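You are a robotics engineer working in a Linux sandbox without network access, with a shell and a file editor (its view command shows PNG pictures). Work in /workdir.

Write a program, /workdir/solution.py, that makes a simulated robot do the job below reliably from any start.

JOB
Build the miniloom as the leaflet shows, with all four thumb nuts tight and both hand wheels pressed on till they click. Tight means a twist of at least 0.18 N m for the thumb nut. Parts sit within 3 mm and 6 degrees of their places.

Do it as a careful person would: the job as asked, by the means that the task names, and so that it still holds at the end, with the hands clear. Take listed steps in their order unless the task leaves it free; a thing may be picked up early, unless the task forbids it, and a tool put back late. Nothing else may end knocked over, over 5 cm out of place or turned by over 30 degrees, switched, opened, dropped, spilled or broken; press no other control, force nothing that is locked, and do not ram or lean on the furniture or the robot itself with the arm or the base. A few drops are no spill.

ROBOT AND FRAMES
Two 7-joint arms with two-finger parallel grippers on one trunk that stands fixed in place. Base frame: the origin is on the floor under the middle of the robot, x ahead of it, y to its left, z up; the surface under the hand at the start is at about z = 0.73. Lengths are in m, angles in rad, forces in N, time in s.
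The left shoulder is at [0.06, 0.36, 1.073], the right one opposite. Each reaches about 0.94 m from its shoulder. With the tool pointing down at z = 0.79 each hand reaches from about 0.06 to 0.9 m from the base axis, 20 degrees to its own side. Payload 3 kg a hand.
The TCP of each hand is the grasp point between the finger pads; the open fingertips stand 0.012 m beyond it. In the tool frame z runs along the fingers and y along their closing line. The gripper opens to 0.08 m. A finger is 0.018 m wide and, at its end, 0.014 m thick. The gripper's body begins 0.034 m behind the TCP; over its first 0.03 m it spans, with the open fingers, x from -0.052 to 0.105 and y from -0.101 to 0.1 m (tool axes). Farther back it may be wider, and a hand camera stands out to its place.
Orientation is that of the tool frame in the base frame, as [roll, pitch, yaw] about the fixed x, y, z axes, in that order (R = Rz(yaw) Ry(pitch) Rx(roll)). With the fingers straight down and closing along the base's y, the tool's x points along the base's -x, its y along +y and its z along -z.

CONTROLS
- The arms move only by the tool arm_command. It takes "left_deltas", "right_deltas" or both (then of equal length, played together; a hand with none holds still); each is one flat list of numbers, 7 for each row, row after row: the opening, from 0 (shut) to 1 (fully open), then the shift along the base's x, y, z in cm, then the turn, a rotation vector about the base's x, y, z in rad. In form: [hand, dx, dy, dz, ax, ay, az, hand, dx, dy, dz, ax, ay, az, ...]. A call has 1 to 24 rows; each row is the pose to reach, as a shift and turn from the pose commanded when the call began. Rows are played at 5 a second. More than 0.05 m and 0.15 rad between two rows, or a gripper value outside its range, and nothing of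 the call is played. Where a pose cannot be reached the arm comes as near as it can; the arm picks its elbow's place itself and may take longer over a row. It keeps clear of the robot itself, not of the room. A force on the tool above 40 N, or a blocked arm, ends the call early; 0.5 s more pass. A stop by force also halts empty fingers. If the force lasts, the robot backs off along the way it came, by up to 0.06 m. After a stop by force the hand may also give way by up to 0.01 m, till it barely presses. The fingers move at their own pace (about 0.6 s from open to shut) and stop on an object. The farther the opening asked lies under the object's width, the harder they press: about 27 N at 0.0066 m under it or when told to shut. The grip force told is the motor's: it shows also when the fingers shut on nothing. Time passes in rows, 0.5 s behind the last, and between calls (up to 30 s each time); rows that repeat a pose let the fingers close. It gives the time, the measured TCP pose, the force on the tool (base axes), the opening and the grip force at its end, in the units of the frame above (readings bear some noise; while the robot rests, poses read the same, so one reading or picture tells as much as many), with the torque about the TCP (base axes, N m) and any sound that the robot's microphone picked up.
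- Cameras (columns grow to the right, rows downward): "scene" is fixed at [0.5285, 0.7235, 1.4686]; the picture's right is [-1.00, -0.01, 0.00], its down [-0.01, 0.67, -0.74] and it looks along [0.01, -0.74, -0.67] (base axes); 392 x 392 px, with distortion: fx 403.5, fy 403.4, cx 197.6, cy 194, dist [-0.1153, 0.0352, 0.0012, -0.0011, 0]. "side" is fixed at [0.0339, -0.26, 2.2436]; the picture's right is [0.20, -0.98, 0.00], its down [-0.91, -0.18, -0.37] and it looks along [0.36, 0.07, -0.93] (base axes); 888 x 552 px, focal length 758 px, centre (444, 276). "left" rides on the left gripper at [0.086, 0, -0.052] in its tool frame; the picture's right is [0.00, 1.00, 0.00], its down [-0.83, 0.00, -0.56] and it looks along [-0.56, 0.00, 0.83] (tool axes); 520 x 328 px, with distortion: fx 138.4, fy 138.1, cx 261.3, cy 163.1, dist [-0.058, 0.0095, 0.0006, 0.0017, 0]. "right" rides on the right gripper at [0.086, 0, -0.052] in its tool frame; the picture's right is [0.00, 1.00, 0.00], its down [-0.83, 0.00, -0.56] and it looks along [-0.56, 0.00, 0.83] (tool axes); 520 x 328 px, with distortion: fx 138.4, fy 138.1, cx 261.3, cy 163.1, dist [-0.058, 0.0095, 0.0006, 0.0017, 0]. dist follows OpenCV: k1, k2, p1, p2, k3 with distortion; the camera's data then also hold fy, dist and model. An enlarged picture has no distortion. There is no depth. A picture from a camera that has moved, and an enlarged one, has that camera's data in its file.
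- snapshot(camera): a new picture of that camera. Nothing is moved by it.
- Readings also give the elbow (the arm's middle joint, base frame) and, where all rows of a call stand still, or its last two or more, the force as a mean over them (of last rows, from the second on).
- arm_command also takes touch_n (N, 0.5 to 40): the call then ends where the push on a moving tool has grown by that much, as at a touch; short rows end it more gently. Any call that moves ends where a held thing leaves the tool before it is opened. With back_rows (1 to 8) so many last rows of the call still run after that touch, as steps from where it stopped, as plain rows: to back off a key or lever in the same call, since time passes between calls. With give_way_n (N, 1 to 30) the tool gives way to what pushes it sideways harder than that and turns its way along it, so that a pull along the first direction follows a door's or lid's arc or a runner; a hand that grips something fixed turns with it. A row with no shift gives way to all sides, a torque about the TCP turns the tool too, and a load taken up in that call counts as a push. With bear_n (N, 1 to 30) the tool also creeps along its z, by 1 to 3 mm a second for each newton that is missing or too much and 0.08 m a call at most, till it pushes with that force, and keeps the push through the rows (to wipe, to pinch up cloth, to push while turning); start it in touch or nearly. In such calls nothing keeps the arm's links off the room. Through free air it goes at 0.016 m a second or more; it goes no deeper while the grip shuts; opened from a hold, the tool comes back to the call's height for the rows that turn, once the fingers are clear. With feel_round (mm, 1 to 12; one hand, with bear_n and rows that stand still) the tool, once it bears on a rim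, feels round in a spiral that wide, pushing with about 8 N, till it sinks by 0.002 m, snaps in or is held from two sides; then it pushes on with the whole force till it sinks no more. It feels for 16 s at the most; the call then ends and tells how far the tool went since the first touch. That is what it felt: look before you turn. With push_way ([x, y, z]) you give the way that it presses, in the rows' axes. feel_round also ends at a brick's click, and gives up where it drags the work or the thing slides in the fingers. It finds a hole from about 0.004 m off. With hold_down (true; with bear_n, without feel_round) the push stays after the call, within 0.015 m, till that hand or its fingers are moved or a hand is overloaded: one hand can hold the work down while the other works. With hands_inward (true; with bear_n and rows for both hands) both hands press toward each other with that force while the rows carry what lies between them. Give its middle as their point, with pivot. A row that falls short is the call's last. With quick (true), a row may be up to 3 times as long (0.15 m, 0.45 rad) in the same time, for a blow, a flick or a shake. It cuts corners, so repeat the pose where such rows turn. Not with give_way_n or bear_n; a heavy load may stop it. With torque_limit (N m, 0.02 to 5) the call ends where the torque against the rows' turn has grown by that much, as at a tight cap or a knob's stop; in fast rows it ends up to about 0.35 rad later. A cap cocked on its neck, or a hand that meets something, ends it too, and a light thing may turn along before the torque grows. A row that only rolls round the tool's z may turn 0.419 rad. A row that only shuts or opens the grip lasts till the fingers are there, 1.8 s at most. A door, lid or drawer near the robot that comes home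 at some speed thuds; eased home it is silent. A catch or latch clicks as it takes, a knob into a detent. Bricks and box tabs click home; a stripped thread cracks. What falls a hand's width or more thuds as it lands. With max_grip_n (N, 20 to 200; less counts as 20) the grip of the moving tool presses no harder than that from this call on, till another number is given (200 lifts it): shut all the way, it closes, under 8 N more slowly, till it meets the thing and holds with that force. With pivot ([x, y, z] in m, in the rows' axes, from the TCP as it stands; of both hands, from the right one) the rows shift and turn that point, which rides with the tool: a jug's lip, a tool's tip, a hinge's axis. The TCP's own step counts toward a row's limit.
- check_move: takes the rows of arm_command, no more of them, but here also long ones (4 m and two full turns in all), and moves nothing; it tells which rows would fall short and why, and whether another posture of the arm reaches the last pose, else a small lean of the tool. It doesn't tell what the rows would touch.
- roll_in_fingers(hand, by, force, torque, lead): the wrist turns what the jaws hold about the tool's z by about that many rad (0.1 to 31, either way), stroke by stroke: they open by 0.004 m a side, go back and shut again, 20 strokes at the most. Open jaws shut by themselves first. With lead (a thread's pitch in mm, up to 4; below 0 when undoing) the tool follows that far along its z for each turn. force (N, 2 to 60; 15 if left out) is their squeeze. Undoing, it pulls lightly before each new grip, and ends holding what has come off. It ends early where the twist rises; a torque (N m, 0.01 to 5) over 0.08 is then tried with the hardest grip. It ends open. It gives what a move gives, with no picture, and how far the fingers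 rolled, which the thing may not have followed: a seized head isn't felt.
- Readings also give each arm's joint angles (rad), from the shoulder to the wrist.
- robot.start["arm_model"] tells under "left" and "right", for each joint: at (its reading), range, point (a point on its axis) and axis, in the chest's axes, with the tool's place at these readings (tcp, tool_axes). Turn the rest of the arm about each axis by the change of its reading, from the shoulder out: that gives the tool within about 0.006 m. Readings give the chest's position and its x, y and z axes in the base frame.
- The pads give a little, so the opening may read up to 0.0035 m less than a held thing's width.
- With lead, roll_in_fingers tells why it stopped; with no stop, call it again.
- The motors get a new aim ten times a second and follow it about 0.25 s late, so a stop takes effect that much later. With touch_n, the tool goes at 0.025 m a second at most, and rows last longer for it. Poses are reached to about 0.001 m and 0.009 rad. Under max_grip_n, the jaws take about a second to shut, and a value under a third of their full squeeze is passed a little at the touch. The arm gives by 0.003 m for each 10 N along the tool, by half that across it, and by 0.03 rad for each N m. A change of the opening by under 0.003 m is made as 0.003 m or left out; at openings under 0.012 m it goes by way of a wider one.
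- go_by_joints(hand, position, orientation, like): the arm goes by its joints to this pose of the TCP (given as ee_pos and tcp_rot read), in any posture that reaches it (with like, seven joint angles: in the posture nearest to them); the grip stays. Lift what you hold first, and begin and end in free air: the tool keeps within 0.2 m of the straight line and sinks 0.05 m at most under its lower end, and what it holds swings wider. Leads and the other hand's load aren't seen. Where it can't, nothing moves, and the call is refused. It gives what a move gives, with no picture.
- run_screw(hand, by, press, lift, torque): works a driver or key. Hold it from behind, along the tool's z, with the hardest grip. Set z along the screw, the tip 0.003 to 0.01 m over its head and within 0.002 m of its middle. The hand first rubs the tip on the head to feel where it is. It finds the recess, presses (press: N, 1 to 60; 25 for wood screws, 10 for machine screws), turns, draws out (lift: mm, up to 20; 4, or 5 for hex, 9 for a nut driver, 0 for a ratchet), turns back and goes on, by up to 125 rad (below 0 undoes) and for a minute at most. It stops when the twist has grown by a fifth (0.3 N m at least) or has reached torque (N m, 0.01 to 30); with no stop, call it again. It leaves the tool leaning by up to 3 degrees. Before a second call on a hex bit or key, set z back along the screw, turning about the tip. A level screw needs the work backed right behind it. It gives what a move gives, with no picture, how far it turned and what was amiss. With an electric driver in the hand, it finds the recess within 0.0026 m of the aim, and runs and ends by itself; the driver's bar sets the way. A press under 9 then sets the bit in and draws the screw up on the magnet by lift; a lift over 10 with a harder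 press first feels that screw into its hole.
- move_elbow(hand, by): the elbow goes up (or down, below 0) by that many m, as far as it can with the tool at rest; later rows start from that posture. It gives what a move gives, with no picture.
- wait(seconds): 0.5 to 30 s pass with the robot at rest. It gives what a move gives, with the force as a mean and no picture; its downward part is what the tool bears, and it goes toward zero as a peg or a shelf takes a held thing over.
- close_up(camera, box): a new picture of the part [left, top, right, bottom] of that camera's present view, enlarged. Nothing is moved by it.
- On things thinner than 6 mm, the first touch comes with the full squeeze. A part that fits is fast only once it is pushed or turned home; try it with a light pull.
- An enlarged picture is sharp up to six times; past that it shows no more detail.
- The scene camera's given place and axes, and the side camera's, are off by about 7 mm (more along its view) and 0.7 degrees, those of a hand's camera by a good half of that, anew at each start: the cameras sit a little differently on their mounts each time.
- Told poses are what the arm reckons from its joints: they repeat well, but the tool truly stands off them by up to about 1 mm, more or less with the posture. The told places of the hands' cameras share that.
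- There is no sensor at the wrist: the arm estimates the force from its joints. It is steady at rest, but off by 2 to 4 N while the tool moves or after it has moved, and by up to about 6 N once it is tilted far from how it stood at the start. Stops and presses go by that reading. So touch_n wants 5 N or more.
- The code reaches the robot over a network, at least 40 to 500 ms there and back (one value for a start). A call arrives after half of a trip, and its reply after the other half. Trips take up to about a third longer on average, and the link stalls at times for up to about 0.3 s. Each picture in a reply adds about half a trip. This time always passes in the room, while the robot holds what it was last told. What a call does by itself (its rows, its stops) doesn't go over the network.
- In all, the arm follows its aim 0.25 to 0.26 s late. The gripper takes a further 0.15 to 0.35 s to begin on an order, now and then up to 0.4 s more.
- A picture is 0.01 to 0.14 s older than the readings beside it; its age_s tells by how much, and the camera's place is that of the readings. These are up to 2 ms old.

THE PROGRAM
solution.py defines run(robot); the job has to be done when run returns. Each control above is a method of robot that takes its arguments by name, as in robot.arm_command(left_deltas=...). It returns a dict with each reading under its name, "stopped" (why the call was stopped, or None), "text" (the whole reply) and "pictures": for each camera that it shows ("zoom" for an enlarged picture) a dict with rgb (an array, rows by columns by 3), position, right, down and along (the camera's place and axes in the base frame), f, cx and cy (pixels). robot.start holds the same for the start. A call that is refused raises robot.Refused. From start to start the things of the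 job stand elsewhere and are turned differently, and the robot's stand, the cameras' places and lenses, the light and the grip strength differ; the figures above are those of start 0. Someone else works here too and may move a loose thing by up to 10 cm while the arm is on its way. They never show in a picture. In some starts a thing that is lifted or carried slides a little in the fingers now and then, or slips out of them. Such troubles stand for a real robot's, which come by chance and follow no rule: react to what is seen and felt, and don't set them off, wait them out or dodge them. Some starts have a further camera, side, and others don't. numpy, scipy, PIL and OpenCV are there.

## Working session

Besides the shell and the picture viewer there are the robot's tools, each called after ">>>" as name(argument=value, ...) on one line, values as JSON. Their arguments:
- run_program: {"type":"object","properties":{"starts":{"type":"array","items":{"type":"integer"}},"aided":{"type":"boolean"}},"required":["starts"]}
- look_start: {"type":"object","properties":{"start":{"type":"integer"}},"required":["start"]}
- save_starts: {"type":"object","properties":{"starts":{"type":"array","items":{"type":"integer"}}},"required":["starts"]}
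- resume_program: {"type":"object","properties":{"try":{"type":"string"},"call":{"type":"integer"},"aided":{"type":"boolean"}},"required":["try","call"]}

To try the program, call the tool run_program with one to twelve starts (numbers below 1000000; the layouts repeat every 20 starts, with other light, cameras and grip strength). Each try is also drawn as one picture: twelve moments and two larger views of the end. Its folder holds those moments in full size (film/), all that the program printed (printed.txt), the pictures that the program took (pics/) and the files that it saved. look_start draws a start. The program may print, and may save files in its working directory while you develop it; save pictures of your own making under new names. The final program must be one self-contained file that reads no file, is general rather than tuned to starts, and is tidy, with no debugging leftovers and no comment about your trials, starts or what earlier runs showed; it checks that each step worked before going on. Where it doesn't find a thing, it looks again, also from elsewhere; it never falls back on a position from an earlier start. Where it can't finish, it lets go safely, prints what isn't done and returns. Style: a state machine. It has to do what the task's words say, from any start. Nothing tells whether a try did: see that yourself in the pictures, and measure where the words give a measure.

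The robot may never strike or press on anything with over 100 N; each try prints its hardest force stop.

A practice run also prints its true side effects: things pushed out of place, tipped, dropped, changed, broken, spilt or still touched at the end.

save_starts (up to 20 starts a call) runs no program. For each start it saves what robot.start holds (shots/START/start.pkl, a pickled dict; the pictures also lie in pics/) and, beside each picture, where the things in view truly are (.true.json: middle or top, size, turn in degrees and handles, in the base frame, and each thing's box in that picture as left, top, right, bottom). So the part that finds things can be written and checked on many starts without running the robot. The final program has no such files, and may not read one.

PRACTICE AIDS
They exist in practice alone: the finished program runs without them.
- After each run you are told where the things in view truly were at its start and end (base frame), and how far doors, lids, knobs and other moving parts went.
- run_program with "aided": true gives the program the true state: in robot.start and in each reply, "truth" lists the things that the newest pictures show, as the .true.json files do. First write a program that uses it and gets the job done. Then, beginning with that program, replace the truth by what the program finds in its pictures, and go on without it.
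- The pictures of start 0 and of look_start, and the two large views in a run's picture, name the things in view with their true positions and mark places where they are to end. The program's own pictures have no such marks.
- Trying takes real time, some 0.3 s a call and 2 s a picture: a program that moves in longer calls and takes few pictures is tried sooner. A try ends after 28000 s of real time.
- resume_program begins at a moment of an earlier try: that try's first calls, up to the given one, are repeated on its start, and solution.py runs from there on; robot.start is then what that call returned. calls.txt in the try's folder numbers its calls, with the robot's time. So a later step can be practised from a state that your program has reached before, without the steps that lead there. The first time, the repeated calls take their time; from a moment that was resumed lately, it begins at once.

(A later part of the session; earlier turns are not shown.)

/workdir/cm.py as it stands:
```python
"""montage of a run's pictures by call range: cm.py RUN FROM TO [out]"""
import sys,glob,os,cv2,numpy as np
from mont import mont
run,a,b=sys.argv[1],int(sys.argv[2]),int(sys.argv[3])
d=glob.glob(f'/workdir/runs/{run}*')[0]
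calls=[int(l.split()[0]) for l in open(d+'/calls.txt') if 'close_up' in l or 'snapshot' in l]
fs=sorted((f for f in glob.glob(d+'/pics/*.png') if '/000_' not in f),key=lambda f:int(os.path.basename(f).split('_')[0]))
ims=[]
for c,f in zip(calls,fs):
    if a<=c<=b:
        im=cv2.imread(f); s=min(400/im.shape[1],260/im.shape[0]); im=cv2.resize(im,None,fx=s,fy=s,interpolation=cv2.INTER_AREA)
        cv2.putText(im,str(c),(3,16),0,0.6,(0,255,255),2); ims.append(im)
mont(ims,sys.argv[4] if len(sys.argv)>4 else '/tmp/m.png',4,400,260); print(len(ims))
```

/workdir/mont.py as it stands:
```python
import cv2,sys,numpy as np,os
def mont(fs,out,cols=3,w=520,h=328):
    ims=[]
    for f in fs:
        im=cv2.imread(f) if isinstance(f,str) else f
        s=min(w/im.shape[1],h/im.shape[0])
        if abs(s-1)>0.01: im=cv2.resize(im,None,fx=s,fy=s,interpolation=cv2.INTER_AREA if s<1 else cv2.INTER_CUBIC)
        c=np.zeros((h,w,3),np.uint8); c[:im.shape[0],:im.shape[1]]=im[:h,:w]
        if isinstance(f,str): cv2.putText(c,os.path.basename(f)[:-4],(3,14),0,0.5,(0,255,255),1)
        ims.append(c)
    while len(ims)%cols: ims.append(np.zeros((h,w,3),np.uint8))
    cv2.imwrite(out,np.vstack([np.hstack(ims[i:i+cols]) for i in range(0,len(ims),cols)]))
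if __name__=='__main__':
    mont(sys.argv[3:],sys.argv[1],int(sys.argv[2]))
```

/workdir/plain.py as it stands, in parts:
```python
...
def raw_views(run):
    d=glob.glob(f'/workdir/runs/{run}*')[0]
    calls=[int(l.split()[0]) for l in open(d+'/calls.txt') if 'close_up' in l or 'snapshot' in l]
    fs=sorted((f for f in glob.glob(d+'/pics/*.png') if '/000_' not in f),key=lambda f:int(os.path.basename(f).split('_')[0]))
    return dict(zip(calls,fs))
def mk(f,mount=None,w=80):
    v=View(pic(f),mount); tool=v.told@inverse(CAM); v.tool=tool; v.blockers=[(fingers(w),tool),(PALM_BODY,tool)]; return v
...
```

View /tmp/m1.png

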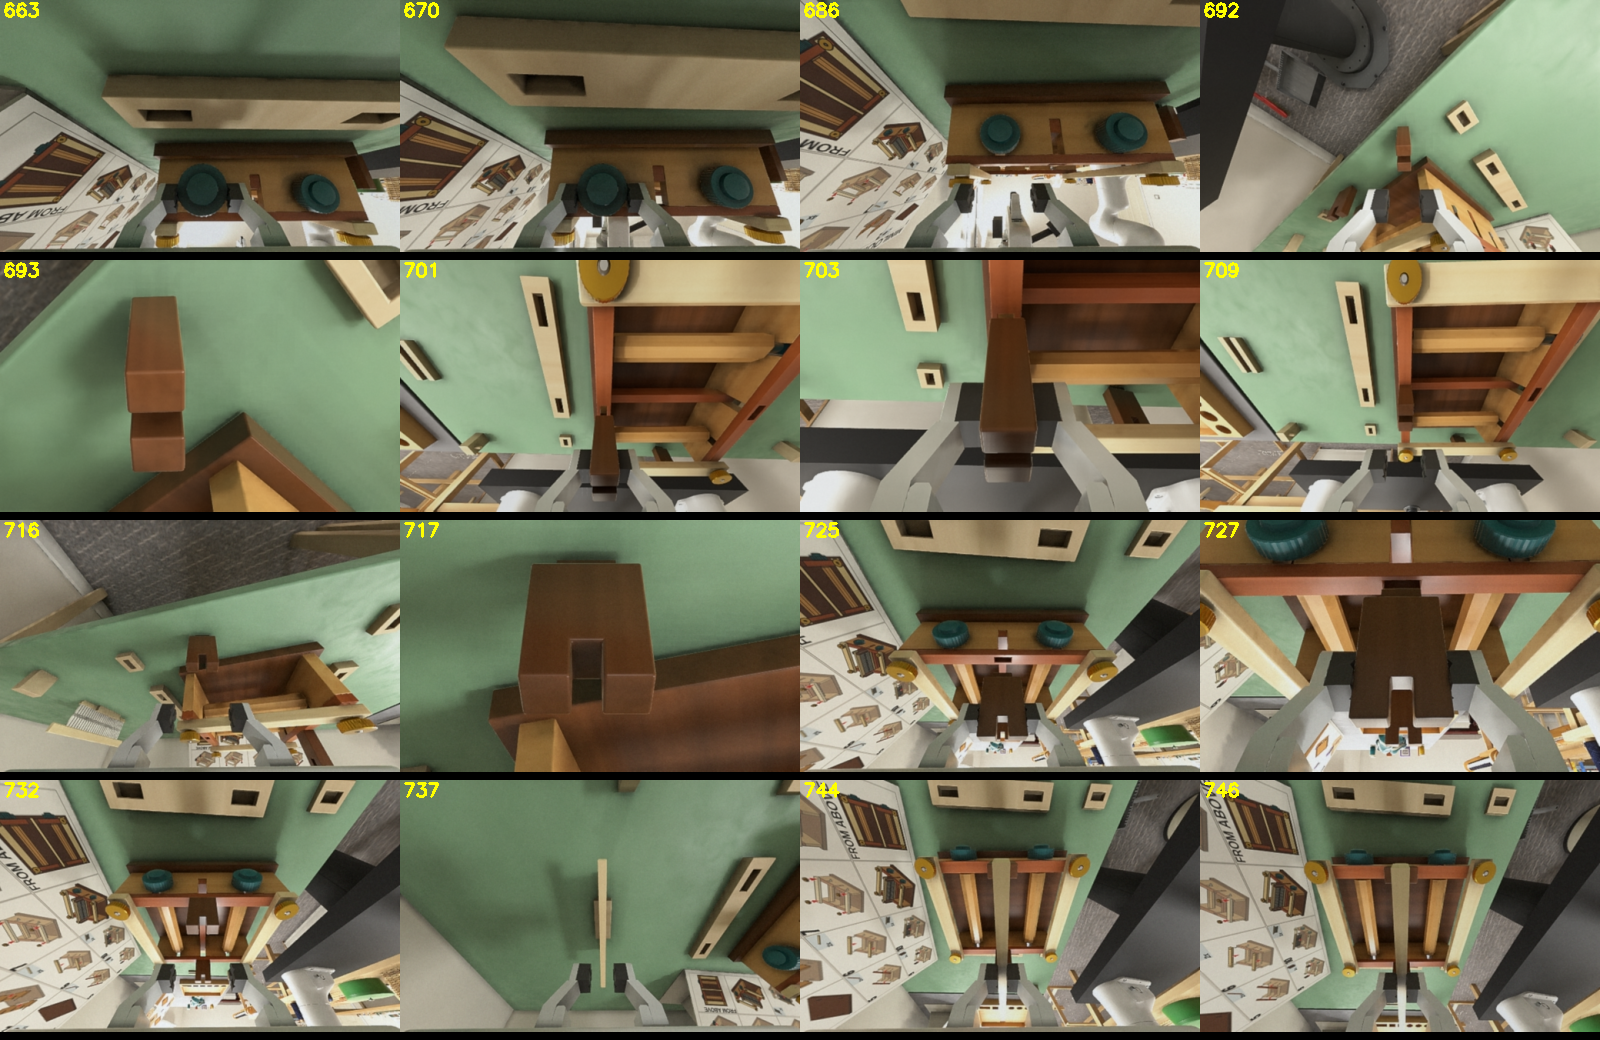

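View /tmp/m2.png

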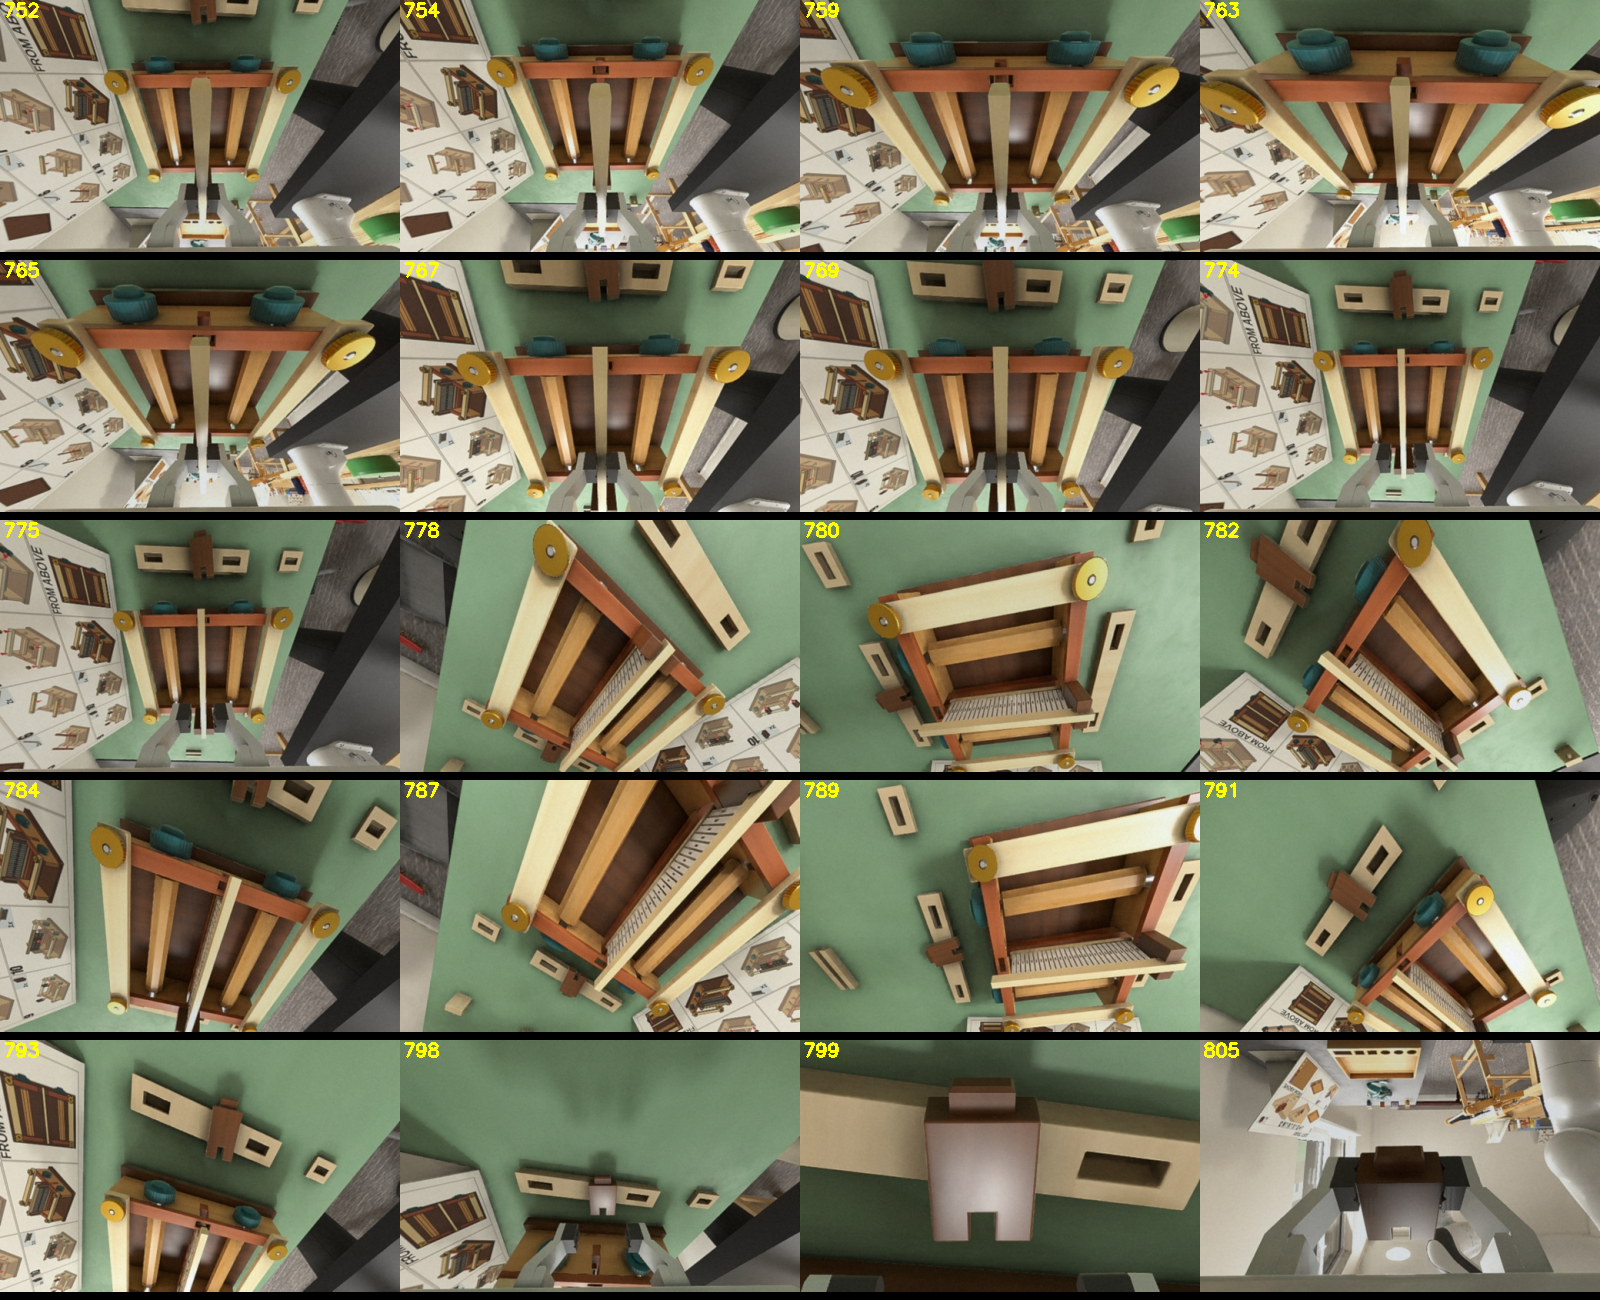

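View /tmp/m3.png

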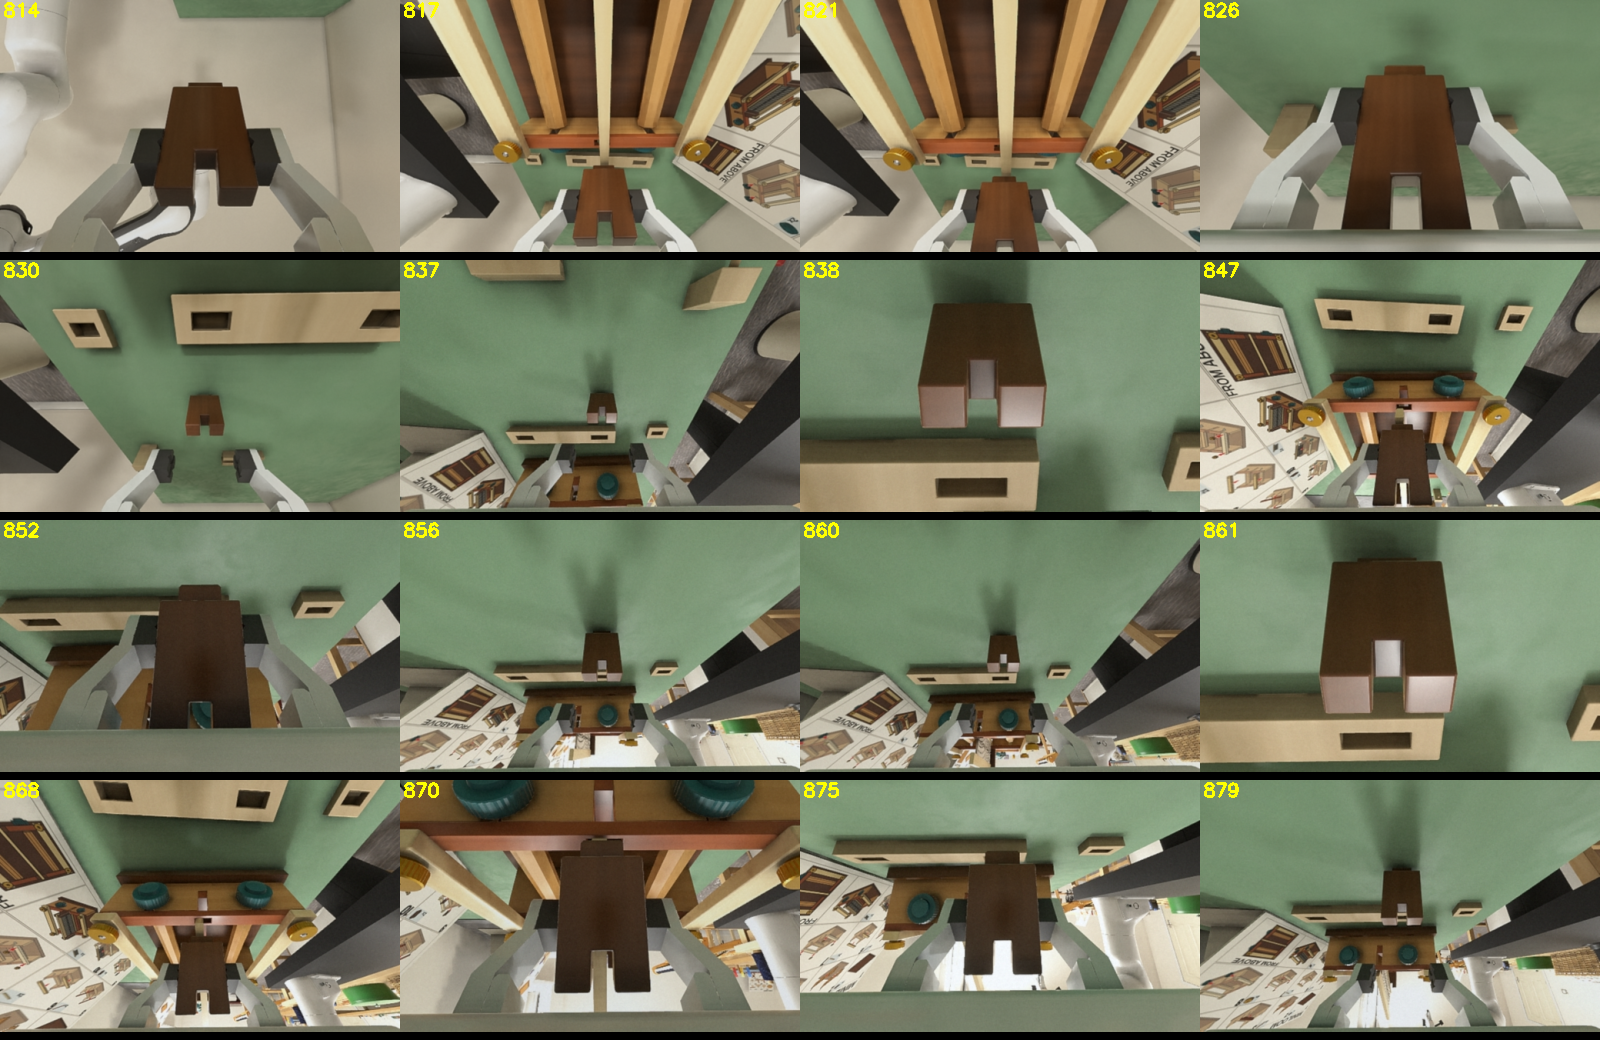

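View /tmp/m4.png

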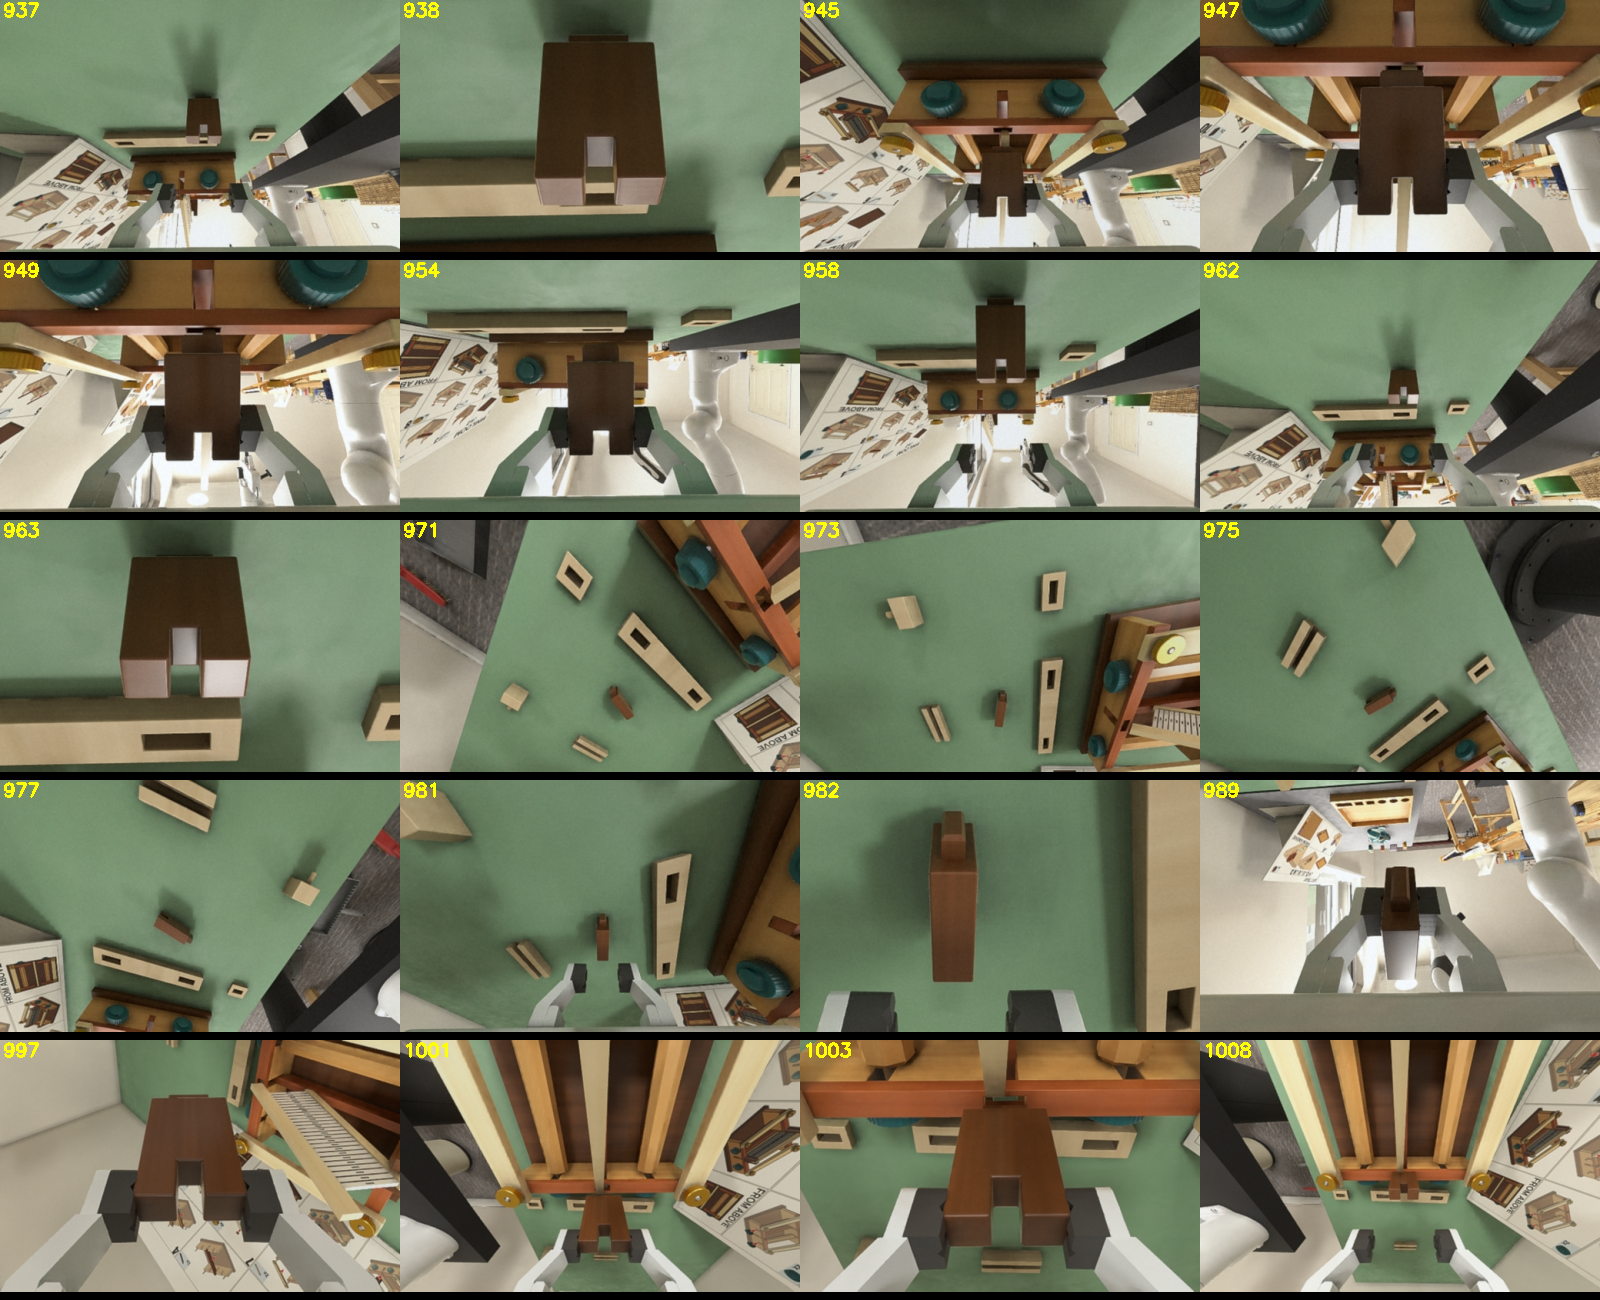

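```bash
cd /workdir
cat src/b_kit.py src/e_bench.py
```

```text
# ---------------------------------------------------------------- the kit (sizes in mm)
# A part's own x runs along it and its own z points up as it is fitted.
# The loom's frame has its origin in the middle of the base plate's top.

TABLE_Z = 0.73
PLATE = 20
BOTH = (1, -1)


def at(x, y, z, degrees=0):
    return pose(np.array([x, y, z]) * MM, turn(Z * np.radians(degrees)))


def side_frame_shape():
    solids = [box(6.5, 8, (0, 24))]
    for s in BOTH:
        solids += [box((s * 6.5, s * 59.5), 8, (0, 66)), box((s * 59.5, s * 70.5), 8, (0, 40.7)),
                   box((s * 70.5, s * 125), 8, (0, 66)), box((s * 55, s * 85), 5, (-13, 0)),
                   rod(2, 3, 66, 101, (s * 108, 0), 12)]
    return Shape(solids)


BEAM_TIP = Shape([rod(0, 3.2, 99, 111, facets=12)], spacing=1.2)
SHAPES = {
    'base': Shape([box(130, 110, (-PLATE, 0))],
                  [box((s * 54.7, s * 85.3), (t * 84.7, t * 95.3), (-15, 0)) for s in BOTH for t in BOTH]),
    'frame': side_frame_shape(),
    'stretcher': Shape([box(98, 6, (-16, 0)), box(81.5, 3.2, (-30, -16))]),
    'beam': Shape([rod(0, 14.07, -79.7, 79.7, facets=8, smooth=False), rod(0, 5, -100, 99, facets=12), *BEAM_TIP.solids]),
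    'keeper': Shape([box(125, 8, 5)], [rod(2, 3.6, -5, 5, (s * 108, 0), 16) for s in BOTH] + [box(10.4, 4.4, 5)]),
    'rail': Shape([box(105, 12, 6)], [rod(2, 3.8, -6, 6, (s * 90, 0), 16) for s in BOTH]),
    'nut': Shape([rod(2, 12.7, -2, 6), rod(2, 7, -6, -2, facets=16)], [rod(2, 3.3, -6, 6, facets=16)]),
    'wheel': Shape([rod(0, 21, -7, 7, facets=32), rod(0, 12.4, 7, 13)]),
    'block': Shape([box((s * 4.6, s * 18), 8, (0, 52)) for s in BOTH] + [box(4.6, 8, (0, 38)), box(10, 4, (-9, 0))]),
    'heddle': Shape([box(102, 4, (-18, 0)), box(79, 1, (-70, -18)), box(81, 4, (-82, -70))]),
    'frame rest': Shape([box(99.5, 15.3, (0, 17))], [box((s * 54.7, s * 85.3), 5.3, (2, 17)) for s in BOTH]),
    'block rest': Shape([box(18, 12.3, (0, 13))], [box(10.5, 4.5, (2, 13))]),
    'wheel rest': Shape([box(15, 10, (0, 42))]),
    'stretcher rest': Shape([box(30, (s * 3.6, s * 15), (0, 14)) for s in BOTH]),
    'heddle rest': Shape([box(40, (s * 4.4, s * 12.4), (0, 16)) for s in BOTH]),
    'leaflet': Shape([Prism([(0, 0), (274, 115), (274, 120), (0, 120)], 1, -212, 212)], spacing=7),
    'tray': Shape([box(155, (0, 300), (0, 33))], spacing=6),
    'table': Shape([box((-222, 425), (-752, 462), (-10, 0))], spacing=100),
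    'wall': Shape([box(500, 10, (0, 600))], spacing=10),
}

# The kit's rests, and the parts that may stand in them, round the base plate.
RESTS = [('stretcher rest', at(25, 403, -PLATE)), ('heddle rest', at(25, -403, -PLATE))]
RESTS += [('frame rest', at(25, s * 180, -PLATE)) for s in BOTH]
RESTS += [('block rest', at(-155, s * 184.7, -PLATE)) for s in BOTH]
RESTS += [('wheel rest', at(-155, y, -PLATE)) for y in (395, -375)]
SURROUNDINGS = [('tray', at(-15, 512, -PLATE)), ('leaflet', at(195, 725, -PLATE)), ('wall', at(0, -810, -PLATE))]
RESTING = [('heddle', at(25, -403, 64)), ('stretcher', at(25, 403, 12))]
RESTING += [('frame', at(25, s * 180, -3.5)) for s in BOTH]
RESTING += [('wheel', at(-155, y, 11, -90)) for y in (378, -392)]

# The leaflet's steps, in order: the kind of part and its seats in the loom.
SEATS = {
    'frame': [at(0, s * 90, 0) for s in BOTH],
    'stretcher': [at(0, 0, 40, 90)],
    'beam': [at(s * 65, 0, 45.7, -90) for s in BOTH],
    'keeper': [at(0, s * 90, 71) for s in BOTH],
    'rail': [at(s * 108, 0, 82, 90) for s in BOTH],
    'nut': [at(s * 108, t * 90, 94) for s in BOTH for t in BOTH],
    'wheel': [at(s * 65, -107, 45.7, -90) for s in BOTH],
    'block': [at(0, s * 90, 76) for s in BOTH],
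    'heddle': [at(0, 0, 132, 90)],
}

# How far short of its seat a part first meets the loom, and where it meets it again.
ENTRIES = {'frame': (13,), 'stretcher': (56,), 'beam': (34,), 'keeper': (35,), 'rail': (25,), 'nut': (13,),
           'wheel': (13,), 'block': (9,), 'heddle': (78, 14)}

# Colours as tints() gives them (red over green, green over blue, brightness), and their spreads.
COLOURS = {
    'table': ((0.00, 0.00, -0.01), (0.03, 0.05, 0.30)),
    'rest': ((0.30, 0.03, -0.10), (0.07, 0.12, 0.38)),
    'base': ((0.54, 0.09, -0.18), (0.07, 0.12, 0.30)),
    'frame': ((0.43, 0.27, 0.20), (0.08, 0.12, 0.30)),
    'stretcher': ((0.66, 0.16, 0.06), (0.10, 0.12, 0.35)),
    'beam': ((0.42, 0.23, 0.28), (0.07, 0.12, 0.30)),
    'keeper': ((0.70, 0.19, -0.03), (0.09, 0.12, 0.30)),
    'rail': ((0.26, 0.01, 0.35), (0.07, 0.12, 0.30)),
    'nut': ((0.39, 0.69, 0.05), (0.11, 0.32, 0.30)),
    'wheel': ((-0.37, -0.15, -0.48), (0.15, 0.12, 0.34)),
    'block': ((0.44, 0.14, -0.48), (0.14, 0.12, 0.30)),
    'heddle': ((0.25, -0.04, 0.22), (0.07, 0.12, 0.30)),
    'glare': ((0.20, -0.22, 0.50), (0.07, 0.12, 0.20)),
    'other': ((0.25, -0.10, -0.30), (0.20, 0.30, 0.70)),
}

# ---------------------------------------------------------------- the hand (tool frame, mm)

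DOWN = np.diag([-1.0, 1.0, -1.0])
FULL_OPENING = 0.08
PALM = Shape([Prism([(-34, -20), (-34, 20), (-95, 32), (-125, 32), (-125, -32), (-95, -32)], 1, -102, 102),
              box((-53, -20), 18, (-90, -47)),
              Prism([(-49, 91), (-75, 109), (-125, 25), (-90, 25), (-60, 70)], 1, -17, 17),
              rod(2, 62, -270, -125, facets=8)], spacing=7)
PALM_BODY = Shape(PALM.solids[:1], spacing=20)


@functools.lru_cache(maxsize=None)
def fingers(opening):
    """Both fingers at an opening in whole mm."""
    inner = opening / 2
    outline = [(inner, 12), (inner, -34), (inner + 27, -34), (inner + 27, -24), (inner + 14, 12)]
    return Shape([Prism([(s * y, z) for y, z in outline[::s]], 0, -9.5, 9.5) for s in BOTH], spacing=6)


# ---------------------------------------------------------------- what stands where

class Body:
    """A thing of a known kind at a known pose. It unpacks as (shape, frame)."""

    def __init__(self, kind, frame, seat=None):
        self.kind, self.shape, self.frame, self.seat = kind, SHAPES[kind], frame, seat

    def __iter__(self):
        return iter((self.shape, self.frame))

    @property
    def centre(self):
        return self.frame[:3, 3]

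    @property
    def upright(self):
        return self.frame[2, 2] > 0.998

    @property
    def corners(self):
        return carry(self.frame, self.shape.corners)

    @property
    def skin(self):
        return carry(self.frame, self.shape.skin)

    def off(self, frame):
        """How many mm its ends lie from where they would in that pose."""
        ends = self.shape.corners * X
        return length(carry(frame, ends) - carry(self.frame, ends)).max() / MM


def overlaps(body, others):
    points = body.skin[::3]
    return any(length(other.centre - body.centre) < 5 * MM or length(other.centre - body.centre) < 0.45
               and other.shape.holds(carry(inverse(other.frame), points), 3.5 * MM).any() for other in others)


class Bench:
    """All that is known of the table: the plate, what stays put, and the loose and the fitted parts."""

    def __init__(self, plate):
        self.plate = Body('base', plate)
        self.origin = pose(plate[:3, 3])
        self.fixed = [Body(kind, self.origin @ place) for kind, place in RESTS + SURROUNDINGS]
        self.rests = [(kind, self.origin @ place) for kind, place in RESTING]
        self.loose, self.fitted = [], []
        self.table = Body('table', self.origin @ at(0, 0, -PLATE))
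        self.low, self.high = self.table.corners.min(0)[:2], self.table.corners.max(0)[:2]

    def bodies(self, *without):
        return [body for body in [self.plate] + self.fixed + self.fitted + self.loose if body not in without]

    def move_plate(self, frame):
        self.plate.frame = frame
        for part in self.fitted:
            part.frame = frame @ part.seat

    def seat(self, part, seat):
        part.seat = seat
        self.loose.remove(part)
        self.fitted.append(part)
        self.move_plate(levelled(self.plate.frame))

    def free_seats(self, kind):
        taken = [part.seat[:3, 3] for part in self.fitted if part.kind == kind]
        return [seat for seat in SEATS[kind] if all(length(seat[:3, 3] - place) > 0.03 for place in taken)]

    def next_kind(self):
        return next((kind for kind in SEATS if self.free_seats(kind)), None)

    def unfound(self, kind):
        return len(self.free_seats(kind)) - sum(part.kind == kind for part in self.loose)

    def when_due(self, kind):
        """The bodies that can't be moved aside when it is this kind's turn."""
        earlier = itertools.takewhile(lambda other: other != kind, SEATS)
        return [self.plate] + self.fixed + self.fitted + [
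            Body(other, self.plate.frame @ seat) for other in earlier for seat in self.free_seats(other)]

    def over_plate(self, point):
        return (np.abs(carry(inverse(self.plate.frame), point)[:2]) < (0.13, 0.11)).all()


class Relief:
    """A height map of some bodies, for finding free ground and the height to travel at."""

    CELL = 5 * MM
    CORNER, SIZE = np.array([-0.1, -1.2]), (300, 480)

    def __init__(self, bodies):
        points = np.vstack([body.skin for body in bodies])
        heights = np.full(self.SIZE, TABLE_Z)
        np.maximum.at(heights, self.cells(points), points[:, 2])
        self.heights = ndimage.grey_closing(heights, 4)
        self.padded = np.maximum(ndimage.maximum_filter(heights, 9), TABLE_Z + 0.045)

    def cells(self, points):
        cells = np.clip(np.round((points[..., :2] - self.CORNER) / self.CELL), 0, np.subtract(self.SIZE, 1))
        return cells[..., 0].astype(int), cells[..., 1].astype(int)

    def room(self, floor):
        """For each cell: how far the ground round it is level at that height."""
        return ndimage.distance_transform_edt(np.abs(self.heights - floor) < 2.5 * MM) * self.CELL

    def route(self, hand, start, goal, load=()):
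        """The corners of a way up, across and down that clears everything, or None.
        `load` holds the points of what the hand carries, in the tool's frame."""
        points = np.vstack([PALM.skin, fingers(30).skin, fingers(80).skin, *load])
        routes = []
        for pulls in itertools.product((0, 0.5, 1), repeat=2):
            turns = [shifted(end, X * pull * (np.clip(end[0, 3], 0.45, 0.5) - end[0, 3]))
                     for end, pull in zip((start, goal), pulls)]
            flat = [start] + [corner for corner, pull in zip(turns, pulls) if pull] + [goal]
            height = max(self.height_for(step, points) for step in [start] + through(hand, flat, 0.025))
            corners = [eased(hand, shifted(corner, Z * max(height - corner[2, 3], 0))) for corner in flat]
            least = min(reach_margin(hand, start), reach_margin(hand, goal), 0) - 0.003
            if all(reach_margin(hand, step) > least for step in through(hand, corners, 0.025)[1:]):
                routes.append((height + 0.01 * sum(pulls), corners + [goal]))
                if height < TABLE_Z + 0.25:
                    break
        return min(routes, key=lambda route: route[0])[1] if routes else None

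    def height_for(self, tool, points):
        points = carry(tool, points)
        return tool[2, 3] + (self.padded[self.cells(points)] - points[:, 2]).max() + 0.025
```

```bash
cd /workdir; cat > /tmp/a.py <<'E'
from plain import *
from mont import mont
R=raw_views('047_start450')
print([ (c,os.path.basename(R[c])) for c in (732,737,744,746,752,754)])
import cv2
ims=[cv2.imread(R[c]) for c in (737,744,746,752)]
print([i.shape for i in ims])
mont(ims,'/tmp/m1.png',2,800,760)
for c in (744,746,752):
    v=mk(R[c]); print(c,np.round(v.tool[:3,3]*1000,1),np.round(v.tool[:3,:3],3))
E
python3 /tmp/a.py; cat src/d_arm.py
```

```text
[(732, '795_zoom.png'), (737, '800_zoom.png'), (744, '807_zoom.png'), (746, '809_zoom.png'), (752, '815_zoom.png'), (754, '817_zoom.png')]
[(327, 520, 3), (327, 520, 3), (327, 520, 3), (327, 520, 3)]
744 [556.4 -53.2 977.7] [[ 0.037 -0.999  0.004]
 [-0.999 -0.037 -0.003]
 [ 0.003 -0.003 -1.   ]]
746 [555.6 -47.7 966.8] [[ 0.046 -0.999 -0.002]
 [-0.998 -0.046 -0.035]
 [ 0.035  0.003 -0.999]]
752 [556.3 -52.6 966.4] [[ 0.038 -0.999  0.004]
 [-0.998 -0.037  0.055]
 [-0.055 -0.006 -0.998]]


# ---------------------------------------------------------------- the arms

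SHOULDERS = {'left': np.array([0.06, 0.36, 1.073]), 'right': np.array([0.06, -0.36, 1.073])}
SIDES = {'left': 1, 'right': -1}
PARKED = {'left': pose((0.32, 0.70, 1.12), DOWN), 'right': pose((0.42, -0.56, 1.14), DOWN)}
WRIST_MIDDLE, WRIST_SWING = -0.785, 2.7
FLANGE = 0.207


def reach_margin(hand, tool):
    """How far (m) a tool pose lies inside the arm's reach; the wrist's roll counts 0.1 m a radian."""
    out = (tool[:3, 3] - FLANGE * tool[:3, 2] - SHOULDERS[hand]) @ tool[:3, :3]
    span = np.hypot(out[2], np.hypot(out[0], out[1]) - 0.088)
    roll = wrap(SIDES[hand] * np.arctan2(-out[1], -out[0]) - WRIST_MIDDLE)
    return min(0.71 - span, 0.5 * (span - 0.215), 0.1 * (WRIST_SWING - abs(roll)))


def wrist_margin(hand, tool):
    """About how far (rad) the wrist could still bend back at a tool pose."""
    out = (tool[:3, 3] - FLANGE * tool[:3, 2] - SHOULDERS[hand]) @ tool[:3, :3]
    across = np.hypot(out[0], out[1]) - 0.088
    span = np.hypot(out[2], across)
    return np.arctan2(across, out[2]) - np.arccos(min((0.0476 + span ** 2) / (0.786 * span), 1)) + 0.364


def eased(hand, tool):
    """The tool pose, or one a little farther out if it is too near to the shoulder."""
    away = unit((carry(tool, -FLANGE * Z) - SHOULDERS[hand]) * (1, 1, 0))
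    return shifted(tool, away * max((0, 0.015, 0.03), key=lambda far: min(
        reach_margin(hand, shifted(tool, far * away)), 0) - 0.1 * far))


def lean_and_yaw(hand, tool):
    """Splits a tool pose into a lean and a yaw, the yaw counted the way the wrist can go."""
    along = tool[:3, 2]
    lean = unit(np.cross(-Z, along)) * np.arccos(np.clip(-along[2], -1, 1))
    level = turn(-lean) @ tool[:3, :3] @ DOWN
    out = tool[:3, 3] - FLANGE * along - SHOULDERS[hand]
    middle = np.arctan2(out[1], out[0]) + SIDES[hand] * WRIST_MIDDLE
    return lean, middle + wrap(np.arctan2(level[1, 0], level[0, 0]) - middle)


def between(hand, first, second, stride, swing=0.13):
    """Poses from the first (left out) to the second in even steps."""
    (lean0, yaw0), (lean1, yaw1) = lean_and_yaw(hand, first), lean_and_yaw(hand, second)
    if abs(wrap(yaw1 - yaw0)) < 0.1 and length(second[:2, 3] - first[:2, 3]) < 0.05:
        yaw1 = yaw0 + wrap(yaw1 - yaw0)
    shift = second[:3, 3] - first[:3, 3]
    count = int(np.ceil(max(length(shift) / stride, np.hypot(length(lean1 - lean0), yaw1 - yaw0) / swing, 1e-3)))
    return [pose(first[:3, 3] + share * shift,
                 turn(lean0 + share * (lean1 - lean0)) @ turn(Z * (yaw0 + share * (yaw1 - yaw0))) @ DOWN)
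            for share in np.arange(1, count + 1) / count]


def through(hand, corners, stride, swing=0.13, dwell=0):
    """Even steps through the corners (the first left out), repeating each corner `dwell` times."""
    return [step for first, second in zip(corners, corners[1:])
            for step in between(hand, first, second, stride, swing) + [second] * dwell]


class Arm:
    """One arm with its gripper and camera. Moves count from the measured pose, which evens out sag."""

    def __init__(self, robot, hand):
        self.robot, self.hand = robot, hand
        self.opening, self.mount, self.sounds = FULL_OPENING, np.eye(4), ''
        self.read(robot.start)
        self.lens = View(robot.start['pictures'][hand])
        self.lens_tool = self.pose

    def read(self, reply):
        """Takes in a reply and returns why its call was stopped, or None."""
        self.sounds += ' '.join(line for line in reply['text'].splitlines() if line.startswith('heard'))
        self.joints = np.array(reply[self.hand + '_joint angles'])
        self.roll = SIDES[self.hand] * (WRIST_MIDDLE - self.joints[6])
        self.pose = pose(reply[self.hand + '_ee_pos'],
                         Rotation.from_euler('xyz', reply[self.hand + '_tcp_rot']).as_matrix())
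        self.width = reply[self.hand + '_grip_width']
        self.force, self.torque = (np.array(reply[self.hand + name]) for name in ('_force', '_wrist_torque'))
        return reply.get('stopped')

    def rows(self, origin, poses):
        rows, last = [], np.zeros(3)
        for step in (step_between(origin, target) for target in poses):
            last = min((step[3:] + whole * 2 * np.pi * unit(step[3:]) for whole in (0, -1, 1)),
                       key=lambda rotation: length(rotation - last))
            rows += [self.opening / FULL_OPENING, *(100 * step[:3]), *last]
        return {self.hand + '_deltas': [float(value) for value in rows]}

    def play(self, poses, **options):
        """Runs through the poses and returns why it stopped short, or None."""
        origin = self.pose
        for first in range(0, len(poses), 22):
            batch = poses[first:first + 22]
            stopped = self.read(self.robot.arm_command(**self.rows(origin, batch), **options))
            origin = batch[-1]
            if stopped:
                return stopped
            if length(step_between(origin, self.pose) * (1, 1, 1, 0.2, 0.2, 0.2)) > 0.025:
                return 'the arm fell short'
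        return None

    def move(self, *corners, stride=0.04, **options):
        return self.play(through(self.hand, [self.pose, *corners], stride, dwell=1), **options)

    def twist(self, angle, sink=0.0, swing=0.41, **options):
        """Lowers the upright tool by `sink`, then turns it clockwise as seen from above."""
        steps = np.linspace(0, -angle, int(abs(angle) / swing) + 2)
        return self.play([nudged(self.pose, np.r_[-sink * Z, step * Z]) for step in steps], **options)

    @property
    def elbow_out(self):
        return abs(np.sin(self.joints[1]) * np.sin(self.joints[2])) > 0.35

    def raise_elbow(self):
        """Brings the elbow back up if it has swung out to the side."""
        if self.elbow_out:
            with contextlib.suppress(self.robot.Refused):
                self.read(self.robot.move_elbow(hand=self.hand, by=0.4))

    def straighten(self):
        """In free air: untwists the shoulder and the upper arm."""
        self.raise_elbow()
        if abs(self.joints[2]) > 0.4:
            out, like = carry(self.pose, -FLANGE * Z) - SHOULDERS[self.hand], self.joints.copy()
            like[[0, 1, 2, 4]] = -SIDES[self.hand] * np.arctan2(out[1], out[0]), like[1] * np.cos(like[2]), 0, 0
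            with contextlib.suppress(self.robot.Refused):
                self.read(self.robot.go_by_joints(
                    hand=self.hand, position=self.pose[:3, 3].tolist(), like=like.tolist(),
                    orientation=Rotation.from_matrix(self.pose[:3, :3]).as_euler('xyz').tolist()))

    def can_follow(self, corners):
        steps = through(self.hand, [self.pose, *corners], 1.0, 1.2)
        try:
            return 'fall short' not in self.robot.check_move(**self.rows(self.pose, steps[:24]))['text']
        except self.robot.Refused:
            return False

    def grip(self, opening):
        self.opening = min(opening, FULL_OPENING)
        self.play([self.pose] * 4)

    def holds(self, width, or_less=False):
        """Whether the shut fingers stand as far apart as on a thing that many mm wide."""
        return (3 if or_less else width - 4.5) < self.width / MM < width + 2.5 + 3 * or_less

    def window(self, points):
        """The part of the camera's picture that shows the points."""
        pixels = self.lens.project(carry(self.lens_tool @ inverse(self.pose), points))[0]
        size = np.array(self.lens.rgb.shape[1::-1])
        low = np.clip(pixels.min(0) - 12, 0, size - 70)
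        return np.r_[low, np.clip(pixels.max(0) + 12, low + 70, size)]

    def look(self, window):
        picture = self.robot.close_up(camera=self.hand, box=[int(value) for value in window])['pictures']['zoom']
        return View(picture, self.mount, [(fingers(round(self.width / MM)), self.pose), (PALM_BODY, self.pose)])
```

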